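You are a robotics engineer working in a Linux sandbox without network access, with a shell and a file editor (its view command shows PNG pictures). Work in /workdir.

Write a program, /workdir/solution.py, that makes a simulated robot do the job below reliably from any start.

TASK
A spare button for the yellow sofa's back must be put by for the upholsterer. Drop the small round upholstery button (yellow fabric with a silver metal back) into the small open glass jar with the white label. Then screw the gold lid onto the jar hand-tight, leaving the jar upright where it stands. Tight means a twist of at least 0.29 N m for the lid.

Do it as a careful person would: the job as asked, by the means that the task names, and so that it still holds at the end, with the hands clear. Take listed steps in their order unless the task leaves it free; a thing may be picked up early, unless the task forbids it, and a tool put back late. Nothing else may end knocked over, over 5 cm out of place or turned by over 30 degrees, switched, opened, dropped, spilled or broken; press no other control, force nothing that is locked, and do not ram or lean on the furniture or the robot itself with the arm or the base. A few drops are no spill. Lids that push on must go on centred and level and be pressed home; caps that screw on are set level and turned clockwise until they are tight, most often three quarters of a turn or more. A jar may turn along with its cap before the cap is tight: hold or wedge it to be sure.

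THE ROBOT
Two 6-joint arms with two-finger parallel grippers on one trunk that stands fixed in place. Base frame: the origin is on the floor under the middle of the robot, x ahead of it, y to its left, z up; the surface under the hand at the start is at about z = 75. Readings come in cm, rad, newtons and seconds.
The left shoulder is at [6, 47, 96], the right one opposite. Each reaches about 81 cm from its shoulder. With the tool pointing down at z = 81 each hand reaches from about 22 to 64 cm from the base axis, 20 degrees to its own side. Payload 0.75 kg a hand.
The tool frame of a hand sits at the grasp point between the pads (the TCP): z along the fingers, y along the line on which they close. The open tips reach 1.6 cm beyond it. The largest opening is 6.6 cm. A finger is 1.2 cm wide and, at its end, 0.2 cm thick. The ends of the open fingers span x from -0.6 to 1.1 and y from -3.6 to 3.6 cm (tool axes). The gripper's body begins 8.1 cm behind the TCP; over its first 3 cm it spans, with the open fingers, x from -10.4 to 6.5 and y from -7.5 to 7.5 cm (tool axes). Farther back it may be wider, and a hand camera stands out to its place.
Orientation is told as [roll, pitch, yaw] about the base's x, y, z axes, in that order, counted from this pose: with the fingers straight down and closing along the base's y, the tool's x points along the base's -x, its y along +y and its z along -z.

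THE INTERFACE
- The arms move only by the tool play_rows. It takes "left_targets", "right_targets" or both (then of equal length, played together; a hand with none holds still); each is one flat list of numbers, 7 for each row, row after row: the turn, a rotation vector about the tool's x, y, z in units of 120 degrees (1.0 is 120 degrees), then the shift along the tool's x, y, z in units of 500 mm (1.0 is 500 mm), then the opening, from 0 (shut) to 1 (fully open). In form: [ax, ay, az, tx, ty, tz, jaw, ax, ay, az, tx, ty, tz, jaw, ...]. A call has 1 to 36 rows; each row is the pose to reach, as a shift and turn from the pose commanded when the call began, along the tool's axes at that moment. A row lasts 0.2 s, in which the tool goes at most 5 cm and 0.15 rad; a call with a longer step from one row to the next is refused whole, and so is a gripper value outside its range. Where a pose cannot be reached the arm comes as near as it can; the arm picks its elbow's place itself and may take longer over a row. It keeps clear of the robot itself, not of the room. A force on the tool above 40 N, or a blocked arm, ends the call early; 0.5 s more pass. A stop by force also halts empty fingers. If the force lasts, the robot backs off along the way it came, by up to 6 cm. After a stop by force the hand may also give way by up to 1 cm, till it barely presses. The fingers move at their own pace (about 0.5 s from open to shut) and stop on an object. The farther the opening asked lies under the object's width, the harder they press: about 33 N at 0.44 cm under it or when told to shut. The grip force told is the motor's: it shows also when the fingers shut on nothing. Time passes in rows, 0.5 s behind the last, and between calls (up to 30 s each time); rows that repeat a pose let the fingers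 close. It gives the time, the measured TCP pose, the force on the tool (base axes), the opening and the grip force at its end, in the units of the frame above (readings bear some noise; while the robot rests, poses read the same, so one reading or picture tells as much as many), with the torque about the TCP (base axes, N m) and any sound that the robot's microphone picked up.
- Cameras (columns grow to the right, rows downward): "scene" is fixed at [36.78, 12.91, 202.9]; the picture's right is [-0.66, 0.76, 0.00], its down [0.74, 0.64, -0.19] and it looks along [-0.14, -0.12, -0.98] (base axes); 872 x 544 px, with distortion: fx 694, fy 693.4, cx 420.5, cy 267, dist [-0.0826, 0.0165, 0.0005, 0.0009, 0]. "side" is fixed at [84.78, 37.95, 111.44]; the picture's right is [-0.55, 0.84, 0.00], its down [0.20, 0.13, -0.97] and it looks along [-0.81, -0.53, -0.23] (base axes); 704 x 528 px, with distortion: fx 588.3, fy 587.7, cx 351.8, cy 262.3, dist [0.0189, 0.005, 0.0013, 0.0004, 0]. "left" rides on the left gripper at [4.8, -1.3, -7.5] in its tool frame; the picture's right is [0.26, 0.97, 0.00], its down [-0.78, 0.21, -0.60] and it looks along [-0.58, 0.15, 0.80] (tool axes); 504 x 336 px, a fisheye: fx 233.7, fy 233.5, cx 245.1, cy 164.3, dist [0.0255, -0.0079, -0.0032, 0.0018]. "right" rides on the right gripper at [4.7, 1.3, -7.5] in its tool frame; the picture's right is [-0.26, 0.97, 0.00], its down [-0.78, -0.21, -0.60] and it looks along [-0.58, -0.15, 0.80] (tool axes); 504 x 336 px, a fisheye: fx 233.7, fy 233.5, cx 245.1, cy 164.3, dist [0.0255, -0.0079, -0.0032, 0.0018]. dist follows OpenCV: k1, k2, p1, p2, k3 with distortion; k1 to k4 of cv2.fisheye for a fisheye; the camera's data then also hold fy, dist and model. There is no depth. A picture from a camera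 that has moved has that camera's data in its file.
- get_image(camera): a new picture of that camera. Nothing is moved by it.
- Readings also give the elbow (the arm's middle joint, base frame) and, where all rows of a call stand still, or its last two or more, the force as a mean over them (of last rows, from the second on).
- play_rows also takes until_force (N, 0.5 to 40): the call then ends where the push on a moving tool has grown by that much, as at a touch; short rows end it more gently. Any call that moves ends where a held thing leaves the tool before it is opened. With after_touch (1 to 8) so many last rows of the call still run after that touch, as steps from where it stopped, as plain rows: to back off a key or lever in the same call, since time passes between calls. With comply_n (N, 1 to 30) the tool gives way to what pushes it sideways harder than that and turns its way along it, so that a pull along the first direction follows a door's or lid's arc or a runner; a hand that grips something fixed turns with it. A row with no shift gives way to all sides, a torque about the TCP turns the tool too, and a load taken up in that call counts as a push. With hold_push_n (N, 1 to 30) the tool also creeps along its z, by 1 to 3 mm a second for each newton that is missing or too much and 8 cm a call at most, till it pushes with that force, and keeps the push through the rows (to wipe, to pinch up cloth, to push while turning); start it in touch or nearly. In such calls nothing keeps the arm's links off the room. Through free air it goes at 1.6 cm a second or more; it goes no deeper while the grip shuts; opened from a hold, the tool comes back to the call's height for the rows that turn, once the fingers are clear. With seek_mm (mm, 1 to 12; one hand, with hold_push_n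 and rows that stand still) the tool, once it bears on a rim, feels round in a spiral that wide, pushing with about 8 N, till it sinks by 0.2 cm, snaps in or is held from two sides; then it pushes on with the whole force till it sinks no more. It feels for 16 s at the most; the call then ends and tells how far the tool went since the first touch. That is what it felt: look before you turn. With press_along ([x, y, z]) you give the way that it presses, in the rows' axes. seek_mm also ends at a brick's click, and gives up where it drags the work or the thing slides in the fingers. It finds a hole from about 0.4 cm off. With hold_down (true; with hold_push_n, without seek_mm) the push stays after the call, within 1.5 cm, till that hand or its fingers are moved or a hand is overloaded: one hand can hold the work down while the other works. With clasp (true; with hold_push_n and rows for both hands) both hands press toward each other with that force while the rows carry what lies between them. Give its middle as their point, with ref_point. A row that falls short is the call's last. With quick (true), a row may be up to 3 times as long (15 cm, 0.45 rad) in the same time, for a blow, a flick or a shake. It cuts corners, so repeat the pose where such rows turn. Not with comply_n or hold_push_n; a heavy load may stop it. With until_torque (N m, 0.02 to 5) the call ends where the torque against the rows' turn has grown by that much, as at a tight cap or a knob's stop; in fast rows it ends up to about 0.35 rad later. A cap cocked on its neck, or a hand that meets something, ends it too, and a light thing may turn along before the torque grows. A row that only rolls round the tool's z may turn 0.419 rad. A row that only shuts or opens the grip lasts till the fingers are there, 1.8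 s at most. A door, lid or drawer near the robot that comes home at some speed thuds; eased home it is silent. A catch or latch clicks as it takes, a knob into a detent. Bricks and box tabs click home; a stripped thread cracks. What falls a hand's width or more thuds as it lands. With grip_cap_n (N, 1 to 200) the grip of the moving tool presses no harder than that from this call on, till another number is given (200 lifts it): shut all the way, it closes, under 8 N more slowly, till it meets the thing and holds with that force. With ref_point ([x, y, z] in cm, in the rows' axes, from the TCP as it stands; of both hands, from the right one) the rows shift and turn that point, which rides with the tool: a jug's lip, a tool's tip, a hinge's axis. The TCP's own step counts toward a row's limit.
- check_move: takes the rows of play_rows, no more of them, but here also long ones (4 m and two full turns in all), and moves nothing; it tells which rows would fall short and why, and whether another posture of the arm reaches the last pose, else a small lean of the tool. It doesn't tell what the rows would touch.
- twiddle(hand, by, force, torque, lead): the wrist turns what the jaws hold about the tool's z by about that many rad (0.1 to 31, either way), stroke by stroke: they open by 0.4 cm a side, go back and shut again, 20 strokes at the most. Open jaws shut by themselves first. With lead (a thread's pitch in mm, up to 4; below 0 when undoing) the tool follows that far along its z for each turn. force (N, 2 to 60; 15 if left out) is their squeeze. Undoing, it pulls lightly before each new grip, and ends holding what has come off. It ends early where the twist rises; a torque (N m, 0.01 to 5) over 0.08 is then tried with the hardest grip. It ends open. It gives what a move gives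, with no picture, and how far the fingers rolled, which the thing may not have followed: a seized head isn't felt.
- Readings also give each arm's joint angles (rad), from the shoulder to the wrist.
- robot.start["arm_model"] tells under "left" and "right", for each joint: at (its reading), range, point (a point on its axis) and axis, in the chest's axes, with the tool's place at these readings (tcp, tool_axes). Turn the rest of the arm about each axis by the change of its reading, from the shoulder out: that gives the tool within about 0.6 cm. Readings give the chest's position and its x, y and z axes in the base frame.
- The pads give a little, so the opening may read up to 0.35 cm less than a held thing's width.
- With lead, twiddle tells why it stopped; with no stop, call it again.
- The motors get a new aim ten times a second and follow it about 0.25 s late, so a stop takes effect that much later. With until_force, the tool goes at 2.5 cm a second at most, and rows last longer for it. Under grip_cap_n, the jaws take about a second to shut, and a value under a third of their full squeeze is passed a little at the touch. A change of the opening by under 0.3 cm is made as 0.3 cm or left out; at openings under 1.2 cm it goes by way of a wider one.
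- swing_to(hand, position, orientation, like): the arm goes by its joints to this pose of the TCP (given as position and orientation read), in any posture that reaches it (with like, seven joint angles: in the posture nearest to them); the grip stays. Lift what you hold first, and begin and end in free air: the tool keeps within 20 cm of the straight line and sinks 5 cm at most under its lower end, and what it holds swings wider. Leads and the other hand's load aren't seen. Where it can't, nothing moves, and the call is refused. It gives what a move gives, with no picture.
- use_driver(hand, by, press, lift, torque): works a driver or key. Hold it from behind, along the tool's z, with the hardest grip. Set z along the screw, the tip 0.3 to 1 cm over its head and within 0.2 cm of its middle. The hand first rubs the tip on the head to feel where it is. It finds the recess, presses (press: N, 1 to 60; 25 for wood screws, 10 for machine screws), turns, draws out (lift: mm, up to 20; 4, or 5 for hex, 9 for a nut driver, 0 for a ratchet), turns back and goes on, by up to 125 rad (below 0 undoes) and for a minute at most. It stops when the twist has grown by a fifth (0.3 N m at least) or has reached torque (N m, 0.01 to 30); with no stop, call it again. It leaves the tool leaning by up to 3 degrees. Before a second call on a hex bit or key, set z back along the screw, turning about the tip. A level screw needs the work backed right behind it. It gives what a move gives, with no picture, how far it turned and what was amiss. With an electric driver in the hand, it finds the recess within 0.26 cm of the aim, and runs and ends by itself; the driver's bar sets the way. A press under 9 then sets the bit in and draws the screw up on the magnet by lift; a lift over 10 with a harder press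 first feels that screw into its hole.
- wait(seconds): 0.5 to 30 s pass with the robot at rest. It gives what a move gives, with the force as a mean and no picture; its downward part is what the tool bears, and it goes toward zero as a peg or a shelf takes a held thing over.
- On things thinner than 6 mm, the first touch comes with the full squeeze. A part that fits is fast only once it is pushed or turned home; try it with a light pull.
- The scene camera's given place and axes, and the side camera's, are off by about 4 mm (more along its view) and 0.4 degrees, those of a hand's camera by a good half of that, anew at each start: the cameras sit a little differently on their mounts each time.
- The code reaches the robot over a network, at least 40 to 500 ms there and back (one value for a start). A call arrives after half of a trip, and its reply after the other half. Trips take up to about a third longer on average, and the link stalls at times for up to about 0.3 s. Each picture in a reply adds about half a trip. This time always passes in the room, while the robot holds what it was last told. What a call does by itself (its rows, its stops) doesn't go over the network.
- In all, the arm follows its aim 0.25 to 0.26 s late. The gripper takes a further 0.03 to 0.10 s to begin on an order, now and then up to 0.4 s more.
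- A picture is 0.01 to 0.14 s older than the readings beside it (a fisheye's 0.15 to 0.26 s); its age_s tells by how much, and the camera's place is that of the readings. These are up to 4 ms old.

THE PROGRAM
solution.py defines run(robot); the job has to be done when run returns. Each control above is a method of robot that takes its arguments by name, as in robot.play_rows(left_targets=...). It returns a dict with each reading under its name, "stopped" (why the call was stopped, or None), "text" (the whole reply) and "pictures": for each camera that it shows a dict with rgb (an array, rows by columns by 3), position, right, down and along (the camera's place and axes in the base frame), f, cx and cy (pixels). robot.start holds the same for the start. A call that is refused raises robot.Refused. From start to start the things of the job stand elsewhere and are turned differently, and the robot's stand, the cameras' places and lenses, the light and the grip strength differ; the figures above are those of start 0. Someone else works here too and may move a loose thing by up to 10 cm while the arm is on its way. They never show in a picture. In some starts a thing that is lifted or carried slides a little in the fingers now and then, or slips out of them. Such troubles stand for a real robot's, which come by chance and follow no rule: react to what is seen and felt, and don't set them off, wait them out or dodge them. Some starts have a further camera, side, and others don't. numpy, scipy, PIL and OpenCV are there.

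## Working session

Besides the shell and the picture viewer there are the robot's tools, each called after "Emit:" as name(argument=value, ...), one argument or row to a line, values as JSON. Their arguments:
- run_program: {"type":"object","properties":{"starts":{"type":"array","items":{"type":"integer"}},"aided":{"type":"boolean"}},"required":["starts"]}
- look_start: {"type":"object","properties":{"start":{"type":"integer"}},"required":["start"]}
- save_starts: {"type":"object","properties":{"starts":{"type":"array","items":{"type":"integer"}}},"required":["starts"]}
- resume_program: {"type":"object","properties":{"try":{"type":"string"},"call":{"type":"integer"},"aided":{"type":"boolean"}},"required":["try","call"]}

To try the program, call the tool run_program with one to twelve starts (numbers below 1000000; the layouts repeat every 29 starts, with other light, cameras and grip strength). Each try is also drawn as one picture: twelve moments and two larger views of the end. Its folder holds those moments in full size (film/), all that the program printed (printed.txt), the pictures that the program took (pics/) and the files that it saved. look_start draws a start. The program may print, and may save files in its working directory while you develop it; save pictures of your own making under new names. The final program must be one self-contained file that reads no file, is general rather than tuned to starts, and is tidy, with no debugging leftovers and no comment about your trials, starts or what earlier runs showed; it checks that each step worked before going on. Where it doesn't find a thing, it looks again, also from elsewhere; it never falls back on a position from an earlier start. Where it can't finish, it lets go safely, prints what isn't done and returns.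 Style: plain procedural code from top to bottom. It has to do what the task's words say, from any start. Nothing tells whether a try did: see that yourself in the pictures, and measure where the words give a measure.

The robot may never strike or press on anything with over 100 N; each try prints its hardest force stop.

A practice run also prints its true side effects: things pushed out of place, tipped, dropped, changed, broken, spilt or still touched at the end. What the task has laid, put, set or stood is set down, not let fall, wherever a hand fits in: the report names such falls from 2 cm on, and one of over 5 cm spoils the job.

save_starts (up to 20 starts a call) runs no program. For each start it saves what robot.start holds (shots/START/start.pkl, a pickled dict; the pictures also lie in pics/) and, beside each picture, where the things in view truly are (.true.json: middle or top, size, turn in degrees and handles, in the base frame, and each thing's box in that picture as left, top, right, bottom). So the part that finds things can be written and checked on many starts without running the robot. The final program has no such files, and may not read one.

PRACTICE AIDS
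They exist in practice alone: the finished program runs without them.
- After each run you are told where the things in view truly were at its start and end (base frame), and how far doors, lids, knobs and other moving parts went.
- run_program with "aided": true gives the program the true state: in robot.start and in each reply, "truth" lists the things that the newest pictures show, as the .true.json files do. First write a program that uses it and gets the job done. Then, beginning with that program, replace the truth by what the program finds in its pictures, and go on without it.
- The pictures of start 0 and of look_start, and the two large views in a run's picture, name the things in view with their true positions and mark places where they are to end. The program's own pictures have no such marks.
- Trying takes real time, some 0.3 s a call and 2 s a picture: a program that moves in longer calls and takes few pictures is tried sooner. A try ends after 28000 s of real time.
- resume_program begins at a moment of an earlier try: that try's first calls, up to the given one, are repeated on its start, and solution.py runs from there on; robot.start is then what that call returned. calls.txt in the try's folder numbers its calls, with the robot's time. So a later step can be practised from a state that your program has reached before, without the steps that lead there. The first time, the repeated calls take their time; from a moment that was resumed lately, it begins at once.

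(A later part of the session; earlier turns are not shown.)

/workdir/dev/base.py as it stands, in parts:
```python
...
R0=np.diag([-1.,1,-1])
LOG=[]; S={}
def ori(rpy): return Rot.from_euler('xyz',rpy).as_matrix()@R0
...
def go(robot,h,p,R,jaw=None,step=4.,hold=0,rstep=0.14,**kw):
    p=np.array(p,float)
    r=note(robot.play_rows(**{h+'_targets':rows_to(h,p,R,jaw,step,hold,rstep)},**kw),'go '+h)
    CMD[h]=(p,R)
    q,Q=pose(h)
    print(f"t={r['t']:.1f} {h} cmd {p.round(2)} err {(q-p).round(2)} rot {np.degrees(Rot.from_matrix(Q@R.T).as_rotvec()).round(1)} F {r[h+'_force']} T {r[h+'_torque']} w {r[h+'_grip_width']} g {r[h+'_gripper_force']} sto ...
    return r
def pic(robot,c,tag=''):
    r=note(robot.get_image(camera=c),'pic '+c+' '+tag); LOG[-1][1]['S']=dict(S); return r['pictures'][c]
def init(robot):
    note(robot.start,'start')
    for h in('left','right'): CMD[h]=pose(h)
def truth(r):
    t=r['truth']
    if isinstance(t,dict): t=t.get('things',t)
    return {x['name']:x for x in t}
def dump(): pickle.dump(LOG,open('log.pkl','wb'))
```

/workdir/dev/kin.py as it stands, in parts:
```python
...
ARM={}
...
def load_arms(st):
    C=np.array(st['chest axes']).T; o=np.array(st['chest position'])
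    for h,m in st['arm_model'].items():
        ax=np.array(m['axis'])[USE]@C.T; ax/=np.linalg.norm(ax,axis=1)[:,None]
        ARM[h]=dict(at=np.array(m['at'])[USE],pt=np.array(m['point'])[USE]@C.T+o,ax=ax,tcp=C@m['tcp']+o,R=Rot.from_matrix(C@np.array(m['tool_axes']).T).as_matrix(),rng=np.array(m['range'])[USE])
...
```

Emit:
run_program(
  starts=[0],
  aided=true,
)

```text
start 0: the program ran to its end; ended at 96 s after 76 calls; force stops 0; side effects: none; picture: runs/004_start0/film.png
truly, at the start (base frame, cm): upholstery button middle [34.4, 15.3, 75.8], turned -17.0 degrees; button jar middle [36.0, 1.7, 79.6], turned -120.0 degrees; lid middle [35.0, -17.0, 75.7], turned -90.0 degrees; spare sofa leg middle [60.0, -11.0, 87.9], turned -86.0 degrees; spare corner block middle [60.0, -11.0, 76.9], turned -86.0 degrees; fabric swatch middle [59.6, 7.9, 75.1], its own corners [[53.4, 14.8, 75.2], [52.8, 1.8, 75.1], [65.7, 1.1, 75.1], [66.3, 14.1, 75.1]], 100% lying open
truly, at the end (base frame, cm): upholstery button middle [34.4, 15.3, 75.8], turned -17.0 degrees; button jar middle [36.0, 1.7, 79.6], turned -120.0 degrees; spare sofa leg middle [60.0, -11.0, 87.9], turned -86.0 degrees; lid middle [35.0, -17.0, 75.7], turned -90.0 degrees; spare corner block middle [60.0, -11.0, 76.9], turned -86.0 degrees; fabric swatch middle [59.6, 7.9, 75.1], its own corners [[53.4, 14.8, 75.2], [52.8, 1.8, 75.1], [65.7, 1.1, 75.1], [66.3, 14.1, 75.1]], 100% lying open; fabric swatch middle [59.6, 23.9, 75.1], its own corners [[52.9, 30.3, 75.1], [53.3, 17.4, 75.1], [66.2, 17.6, 75.1], [65.8, 30.5, 75.1]], 100% lying open; fabric swatch middle [59.6, 39.9, 75.1], its own corners [[53.6, 47.0, 75.1], [52.6, 34.1, 75.1], [65.5, 32.9, 75.1], [66.5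, 45.8, 75.2]], 100% lying open; pressing board middle [62.8, -38.0, 75.7], turned -90.0 degrees; armrest cover middle [63.0, -38.4, 76.5], its own corners [[50.6, -22.7, 76.5], [50.7, -52.1, 76.5], [73.4, -53.1, 76.9], [73.4, -23.9, 76.6]], 100% lying open
 [-0.02 -0.53  1.49 -0.04  0.13 -0.2 ] raw [-0.05 -0.61  1.47  0.07  0.18 -0.25] [1.7, 1.4, 4.8] [0.07, 0.05, -0.02]
2.4 q [ 0.03 -0.53  1.79 -0.44  0.17  0.71] raw [ 0.06 -0.5   1.76 -0.56  0.18  0.78] [2.8, 0.8, 4.4] [0.08, 0.04, -0.01]
2.0 q [ 0.01 -0.41  1.73 -0.3   0.39  0.13] raw [ 0.06 -0.5   1.76 -0.33  0.35  0.26] [-6.5, -8.2, 1.2] [0.12, -0.24, 0.03]
1.6 q [ 0.02 -0.4   1.59  0.14  0.42 -0.17] raw [ 0.06 -0.38  1.59  0.07  0.47 -0.02] [-12.3, -13.1, -0.4] [0.19, -0.24, -0.01]
1.2 q [ 0.02 -0.4   1.34 -0.11  0.55 -0.1 ] raw [ 0.06 -0.38  1.36 -0.16  0.47 -0.02] [-10.0, -12.2, -1.5] [0.11, 0.01, -0.03]
0.8 q [ 0.01 -0.33  0.75  0.31  0.63 -0.44] raw [ 0.06 -0.38  0.9   0.13  0.58 -0.25] [-11.8, -12.4, -2.0] [0.16, -0.28, 0.0]
0.4 q [ 0.07 -0.38  0.65 -0.55  0.4   0.75] raw [-0.05 -0.38  0.55 -0.45  0.58  0.66] [-10.8, -12.7, -0.2] [-0.04, 0.01, 0.01]
0.0 q [ 0.04 -0.36  0.26 -0.41  0.32  0.51] raw [-0.05 -0.38  0.27 -0.45  0.3   0.55] [-7.0, -9.6, 0.2] [-0.21, 0.27, -0.01]
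-0.4 q [ 0.05 -0.33 -0.53 -0.5   0.56  0.61] raw [ 0.06 -0.32 -0.53 -0.56  0.58  0.66] [-10.7, -14.0, -1.0] [0.31, -0.18, -0.02]
-0.8 q [ 0.05 -0.29 -0.62 -0.35  0.39  0.74] raw [ 0.06 -0.32 -0.65 -0.28  0.47  0.55] [-10.5, -11.8, -0.9] [-0.09, 0.0, -0.02]
-1.2 q [ 0.04 -0.26 -1.08 -0.09  0.25  0.03] raw [ 0.06 -0.32 -1.05 -0.05  0.3   0.03] [-3.9, -4.3, 2.1] [-0.27, 0.11, -0.01]
-1.6 q [ 0.08 -0.22 -1.47  0.02  0.43  0.03] raw [ 0.06 -0.32 -1.34  0.13  0.35 -0.14] [-7.1, -7.4, 0.5] [-0.3, 0.17, 0.02]
-2.0 q [ 0.02 -0.26 -1.85  0.06  0.4  -0.18] raw [ 0.06 -0.32 -1.85  0.07  0.47 -0.14] [-9.2, -10.8, 0.6] [-0.04, 0.15, -0.02]
-2.4 q [ 0.01 -0.2  -2.37  0.28  0.51 -0.36] raw [ 0.06 -0.32 -2.31  0.13  0.58 -0.25] [-11.3, -13.1, -2.1] [0.19, -0.24, -0.01]
-2.0 q [ 0.01 -0.2  -2.36  0.3   0.28 -0.38] raw [-0.05 -0.21 -2.31  0.24  0.35 -0.37] [3.0, 5.8, 4.6] [-0.32, 0.17, 0.05]
-1.6 q [ 0.02 -0.21 -2.09 -0.29  0.11  0.44] raw [-0.05 -0.21 -2.02 -0.28  0.07  0.38] [2.0, 2.0, 3.9] [0.28, -0.16, -0.01]
-1.2 q [-0.02 -0.19 -1.63 -0.27  0.15  0.38] raw [-0.05 -0.21 -1.51 -0.28  0.07  0.38] [4.3, 5.2, 4.4] [-0.13, 0.22, -0.03]
-0.8 q [ 0.02 -0.2  -1.14 -0.52  0.07  0.61] raw [-0.05 -0.21 -1.11 -0.45  0.07  0.55] [5.2, 3.8, 4.6] [-0.14, 0.21, -0.02]
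-0.4 q [ 0.01 -0.18 -1.13 -0.52  0.15  0.7 ] raw [-0.05 -0.21 -1.05 -0.56 -0.05  0.66] [3.9, 1.0, 3.5] [0.18, -0.09, 0.03]
-0.0 q [ 0.03 -0.14 -0.64 -0.38  0.08  0.15] raw [-0.05 -0.21 -0.65 -0.28  0.18  0.03] [2.2, 3.9, 3.3] [0.11, -0.15, 0.02]
```

```bash
cd /workdir; head -52 $(ls -d runs/* | tail -1)/printed.txt | sed 's/  */ /g'
```

```text
t=2.4 left cmd [ 28. 40. 103.] err [ 0.13 -0.2 -0.43] rot [-0.2 0.7 0. ] F [10.9, -3.3, 5.4] T [0.19, 0.32, 0.02] w 6.6 g 0.1 stop None pics []
t=5.1 right cmd [42. -4. 92.] err [-0.01 0.05 0.75] rot [ 0.5 -0.4 -0.3] F [-1.1, 0.2, 5.5] T [-0.27, 0.16, -0.02] w 6.6 g 0.1 stop None pics []
[ 0.11 -0.77 -0.03 -0.33 0.1 0.62]
[ 0.11 -0.69 -0.05 -0.42 0.16 0.49]
[ 0.02 -0.56 -0.04 -0.15 0.2 0.2 ]
0.4 q [ 0.22 -0.31 0.11 0.03 0.19 0.41] raw [ 0.18 -0.32 0.1 0.07 0.3 0.43] [1.6, 1.7, 4.2] [0.19, -0.27, 0.07]
0.8 q [ 0.69 -0.01 0.6 0.29 0.73 0.94] raw [0.69 0.02 0.55 0.47 0.7 0.78] [1.2, 1.1, 5.4] [-0.04, -0.06, 0.07]
1.2 q [1.14 0.45 0.83 0.9 1.24 1.21] raw [1.15 0.42 0.9 0.87 1.27 1.18] [2.4, 0.8, 4.7] [0.03, -0.1, 0.07]
1.6 q [1.56 1.01 1.04 1.29 1.65 1.54] raw [1.55 0.99 1.18 1.33 1.56 1.47] [1.8, 1.1, 5.4] [0.05, -0.16, 0.05]
2.0 q [1.97 1.22 1.73 1.36 1.79 2.58] raw [1.95 1.22 1.7 1.44 1.84 2.44] [1.8, 1.4, 5.1] [0.17, -0.28, 0.04]
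2.4 q [2.41 1.59 2.19 1.82 2.13 2.8 ] raw [2.36 1.62 2.16 1.84 2.19 2.78] [2.2, 1.7, 5.7] [-0.13, 0.02, 0.03]
2.0 q [2.37 1.59 2.27 1.84 2.23 2.65] raw [2.36 1.62 2.16 1.84 2.36 2.78] [-7.3, -8.3, 0.3] [0.21, -0.02, -0.06]
1.6 q [1.91 1.66 1.77 1.6 2.12 2.25] raw [1.95 1.62 1.76 1.44 2.19 2.38] [-7.5, -8.9, -0.9] [-0.19, 0.3, -0.01]
1.2 q [1.31 1.69 1.29 1.58 1.71 0.89] raw [1.38 1.62 1.36 1.44 1.79 1.06] [-7.3, -7.6, -3.8] [0.0, -0.06, 0.02]
0.8 q [1.04 1.59 1.04 0.98 1.37 0.96] raw [0.98 1.62 0.95 1.16 1.5 0.84] [-4.1, -4.7, -5.0] [-0.23, 0.31, -0.04]
0.4 q [0.66 1.65 0.75 0.58 0.7 0.68] raw [0.69 1.62 0.78 0.64 0.76 0.55] [-2.4, -3.1, -5.9] [-0.11, 0.22, -0.09]
0.0 q [0.26 1.6 0.15 0. 0.48 0.25] raw [ 0.29 1.62 0.15 -0.05 0.47 0.26] [-1.6, -1.5, -7.2] [-0.03, 0.16, -0.04]
-0.4 q [-0.17 1.48 -0.14 -0.42 0.14 -0.12] raw [-0.11 1.51 -0.13 -0.45 0.18 -0.02] [0.3, 1.9, -7.7] [-0.2, 0.28, -0.03]
-0.8 q [-0.56 0.98 -0.36 -0.91 -0.38 -0.38] raw [-0.51 0.99 -0.31 -0.85 -0.33 -0.37] [-0.1, 1.5, -8.3] [-0.17, 0.27, -0.07]
-1.2 q [-0.98 0.63 -0.91 -1.24 -0.66 -0.78] raw [-0.91 0.59 -0.82 -1.25 -0.73 -0.77] [-0.7, 1.2, -7.7] [-0.05, 0.14, -0.01]
-1.6 q [-1.4 0.15 -1.08 -1.56 -1.25 -1.3 ] raw [-1.43 0.08 -1.05 -1.65 -1.31 -1.23] [2.4, 3.7, -7.7] [-0.2, 0.29, -0.05]
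-2.0 q [-1.77 -0.19 -1.65 -2.14 -1.55 -1.48] raw [-1.83 -0.21 -1.74 -1.94 -1.42 -1.63] [2.4, 3.2, -6.8] [-0.22, 0.27, -0.03]
-2.4 q [-2.31 -0.45 -2.25 -2.02 -1.61 -2.48] raw [-2.34 -0.5 -2.14 -2.17 -1.71 -2.37] [0.5, 2.0, -7.8] [-0.14, 0.24, -0.04]
-2.0 q [-2.24 -0.54 -2.25 -2.25 -1.64 -2.09] raw [-2.23 -0.61 -2.25 -2.17 -1.65 -2.26] [4.5, 4.4, -4.1] [0.23, -0.24, 0.03]
-1.6 q [-1.84 -0.56 -2.07 -1.67 -1.61 -1.93] raw [-1.83 -0.61 -2.02 -1.76 -1.65 -1.86] [8.5, 8.8, -1.9] [0.14, -0.29, 0.03]
-1.2 q [-1.53 -0.6 -1.7 -1.02 -1.18 -1.73] raw [-1.54 -0.61 -1.74 -1.08 -1.13 -1.63] [8.5, 7.2, 0.6] [0.06, -0.18, 0.08]
-0.8 q [-0.99 -0.66 -1.27 -1.05 -0.72 -0.97] raw [-1.02 -0.61 -1.34 -0.96 -0.62 -1.06] [5.7, 5.9, 2.8] [0.12, -0.22, 0.06]
-0.4 q [-0.5 -0.59 -1.09 -0.72 -0.13 -0.33] raw [-0.51 -0.61 -1.05 -0.68 -0.22 -0.43] [2.8, 2.8, 2.8] [0.2, -0.28, 0.05]
-0.0 q [-0.09 -0.47 -0.78 -0.35 0.14 0.03] raw [-0.11 -0.5 -0.71 -0.28 0.18 -0.02] [-0.5, -0.1, 3.9] [0.16, -0.3, 0.03]
0.4 q [-0.08 -0.06 -0.75 -0.16 0.34 -0.07] raw [-0.05 -0.09 -0.65 -0.16 0.3 -0.02] [1.5, -0.1, 6.1] [-0.04, 0.07, 0.01]
0.8 q [-0.02 0.27 -0.55 -0.28 0.21 0.12] raw [-0.05 0.19 -0.53 -0.16 0.3 -0.02] [0.5, -0.1, 4.8] [0.02, 0.08, -0.03]
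1.2 q [-0.07 0.6 -0.49 -0.16 0.24 -0.03] raw [-0.05 0.59 -0.42 -0.16 0.3 -0.02] [1.4, 1.9, 4.7] [-0.02, 0.06, 0.0]
1.6 q [-0.05 0.98 -0.45 -0.2 0.27 0.02] raw [-0.05 0.88 -0.31 -0.16 0.18 -0.02] [0.8, -0.6, 4.5] [0.07, 0.04, 0.01]
2.0 q [-0.05 1.4 -0.32 -0.13 0.24 -0.05] raw [-0.05 1.39 -0.31 -0.16 0.18 -0.02] [-3.1, -4.4, 2.7] [0.17, -0.08, -0.01]
2.4 q [-0.06 1.83 -0.27 -0.15 0.27 -0.06] raw [-0.05 1.8 -0.25 -0.16 0.3 0.03] [-5.0, -6.9, 1.7] [0.27, -0.17, 0.01]
2.0 q [-0.04 1.89 -0.31 0.27 0.32 -0.23] raw [-0.05 1.8 -0.25 0.13 0.3 -0.14] [2.0, 2.5, 3.3] [-0.28, 0.19, 0.01]
1.6 q [-0. 1.88 -0.2 -0.24 0.15 0.12] raw [-0.05 1.8 -0.25 -0.16 0.18 0.03] [6.8, 6.1, 2.3] [-0.23, 0.29, 0.01]
1.2 q [-0.01 1.87 -0.2 -0.05 0.33 0.16] raw [-0.05 1.8 -0.25 0.07 0.35 0.03] [4.4, 4.9, -0.2] [-0.22, 0.1, 0.04]
0.8 q [-0.04 1.89 -0.24 0.26 0.48 -0.22] raw [-0.05 1.8 -0.13 0.13 0.35 -0.14] [4.7, 6.2, -2.1] [-0.16, 0.05, 0.02]
0.4 q [-0.01 1.84 -0.16 0.15 0.33 -0.11] raw [-0.05 1.8 -0.13 0.24 0.35 -0.25] [1.8, 1.7, -5.9] [0.21, -0.26, -0.04]
0.0 q [-0.04 1.79 -0.14 0.2 0.54 -0.23] raw [-0.05 1.8 -0.13 0.36 0.7 -0.37] [1.0, 1.8, -7.7] [0.22, -0.25, 0.04]
-0.4 q [-0.07 1.45 -0.2 0.36 0.36 -0.37] raw [-0.05 1.39 -0.25 0.36 0.35 -0.37] [8.3, 10.0, -6.2] [0.12, -0.04, -0.02]
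-0.8 q [-0.04 1. -0.23 0.27 0.28 -0.37] raw [-0.05 0.88 -0.13 0.24 0.3 -0.37] [12.8, 14.5, -3.2] [-0.22, 0.29, 0.0]
-1.2 q [-0.03 0.63 -0.17 0.29 0.13 -0.37] raw [-0.05 0.59 -0.13 0.24 0.07 -0.37] [13.5, 14.9, -3.1] [-0.21, 0.28, -0.01]
-1.6 q [-0.03 0.51 -0.21 0.17 0.51 -0.37] raw [-0.05 0.42 -0.13 0.24 0.47 -0.37] [2.5, 1.9, -8.7] [0.27, -0.15, -0.03]
-2.0 q [-0.01 -0.19 -0.2 -0.34 0.32 0.22] raw [-0.05 -0.21 -0.13 -0.28 0.35 0.15] [10.2, 11.6, -3.2] [-0.34, 0.16, 0.05]
-2.4 q [-0.05 -0.68 -0.18 -0.22 0.29 -0.04] raw [-0.05 -0.73 -0.13 -0.28 0.3 0.03] [13.5, 15.0, -1.9] [-0.2, 0.28, 0.02]
-2.0 q [-0.01 -0.75 -0.12 -0.35 0.17 0.19] raw [-0.05 -0.78 -0.13 -0.28 0.18 0.03] [5.7, 7.7, -3.3] [-0.14, -0.01, 0.02]
-1.6 q [-0.06 -0.79 -0.13 0.03 0.24 -0.12] raw [-0.05 -0.78 -0.13 -0.16 0.18 0.03] [1.6, 2.1, -2.6] [0.06, -0.17, 0.02]
-1.2 q [-0.03 -0.77 -0.16 0.26 0.14 -0.22] raw [-0.05 -0.78 -0.13 0.24 0.07 -0.25] [-2.2, -0.3, -0.7] [0.17, -0.25, 0.0]
-0.8 q [-0.05 -0.76 -0.12 0.33 0.03 -0.35] raw [-0.05 -0.78 -0.02 0.36 -0.05 -0.37] [-0.7, 0.2, 0.4] [0.2, -0.07, -0.03]
-0.4 q [-0.06 -0.77 -0.06 0.21 -0.14 -0.31] raw [-0.05 -0.78 -0.02 0.13 -0.1 -0.37] [3.2, 3.8, 5.3] [-0.23, 0.29, -0.02]
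```

```bash
cd /workdir; cat > dev/e3.py <<'E'
def lean(az,th): return Rot.from_euler('z',az).as_matrix()@Rot.from_euler('y',-th).as_matrix()@R0
def run(robot):
    np.set_printoptions(suppress=True,linewidth=200,precision=2)
    init(robot); load_arms(robot.start)
    import io,contextlib
    print(robot.check_move(right_targets=[0,0,0,0,0,0.1,1]))
    print(robot.check_move(right_targets=[0,0,0,-1.5,0,0.1,1]))
    try:
      with contextlib.redirect_stdout(io.StringIO()):
        park={'left':[30,42,103],'right':[30,-42,103]}
        for h in park: go(robot,h,park[h],ori([0,0,0]))
        pic(robot,'scene'); T=truth(LOG[-1][1])
        for h,n in(('right','lid'),('left','upholstery button')):
            sh=ARM[h]['pt'][1]
            J=np.array(T['button jar']['centre'])
            th=np.arcsin(np.clip((np.hypot(*(J-sh)[:2])-53)/20,.35,.7))
            for name,zs in((n,(96,88,82,79.5)),('button jar',(98,92,88))):
                for z in zs:
                    T.update(truth(LOG[-1][1]))
                    P=np.array(T[name]['centre']); az=np.arctan2(*(P-sh)[1::-1])
                    go(robot,h,[P[0]-(z>95)*3*np.cos(az),P[1]-(z>95)*3*np.sin(az),z],lean(az,th),hold=1); pic(robot,h,name)
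                go(robot,h,[P[0]-3*np.cos(az),P[1]-3*np.sin(az),98],lean(az,th))
            go(robot,h,park[h],ori([0,0,0]))
    finally: dump()
E
cat dev/base.py dev/kin.py dev/e3.py > solution.py
```

```text
(no output)
```

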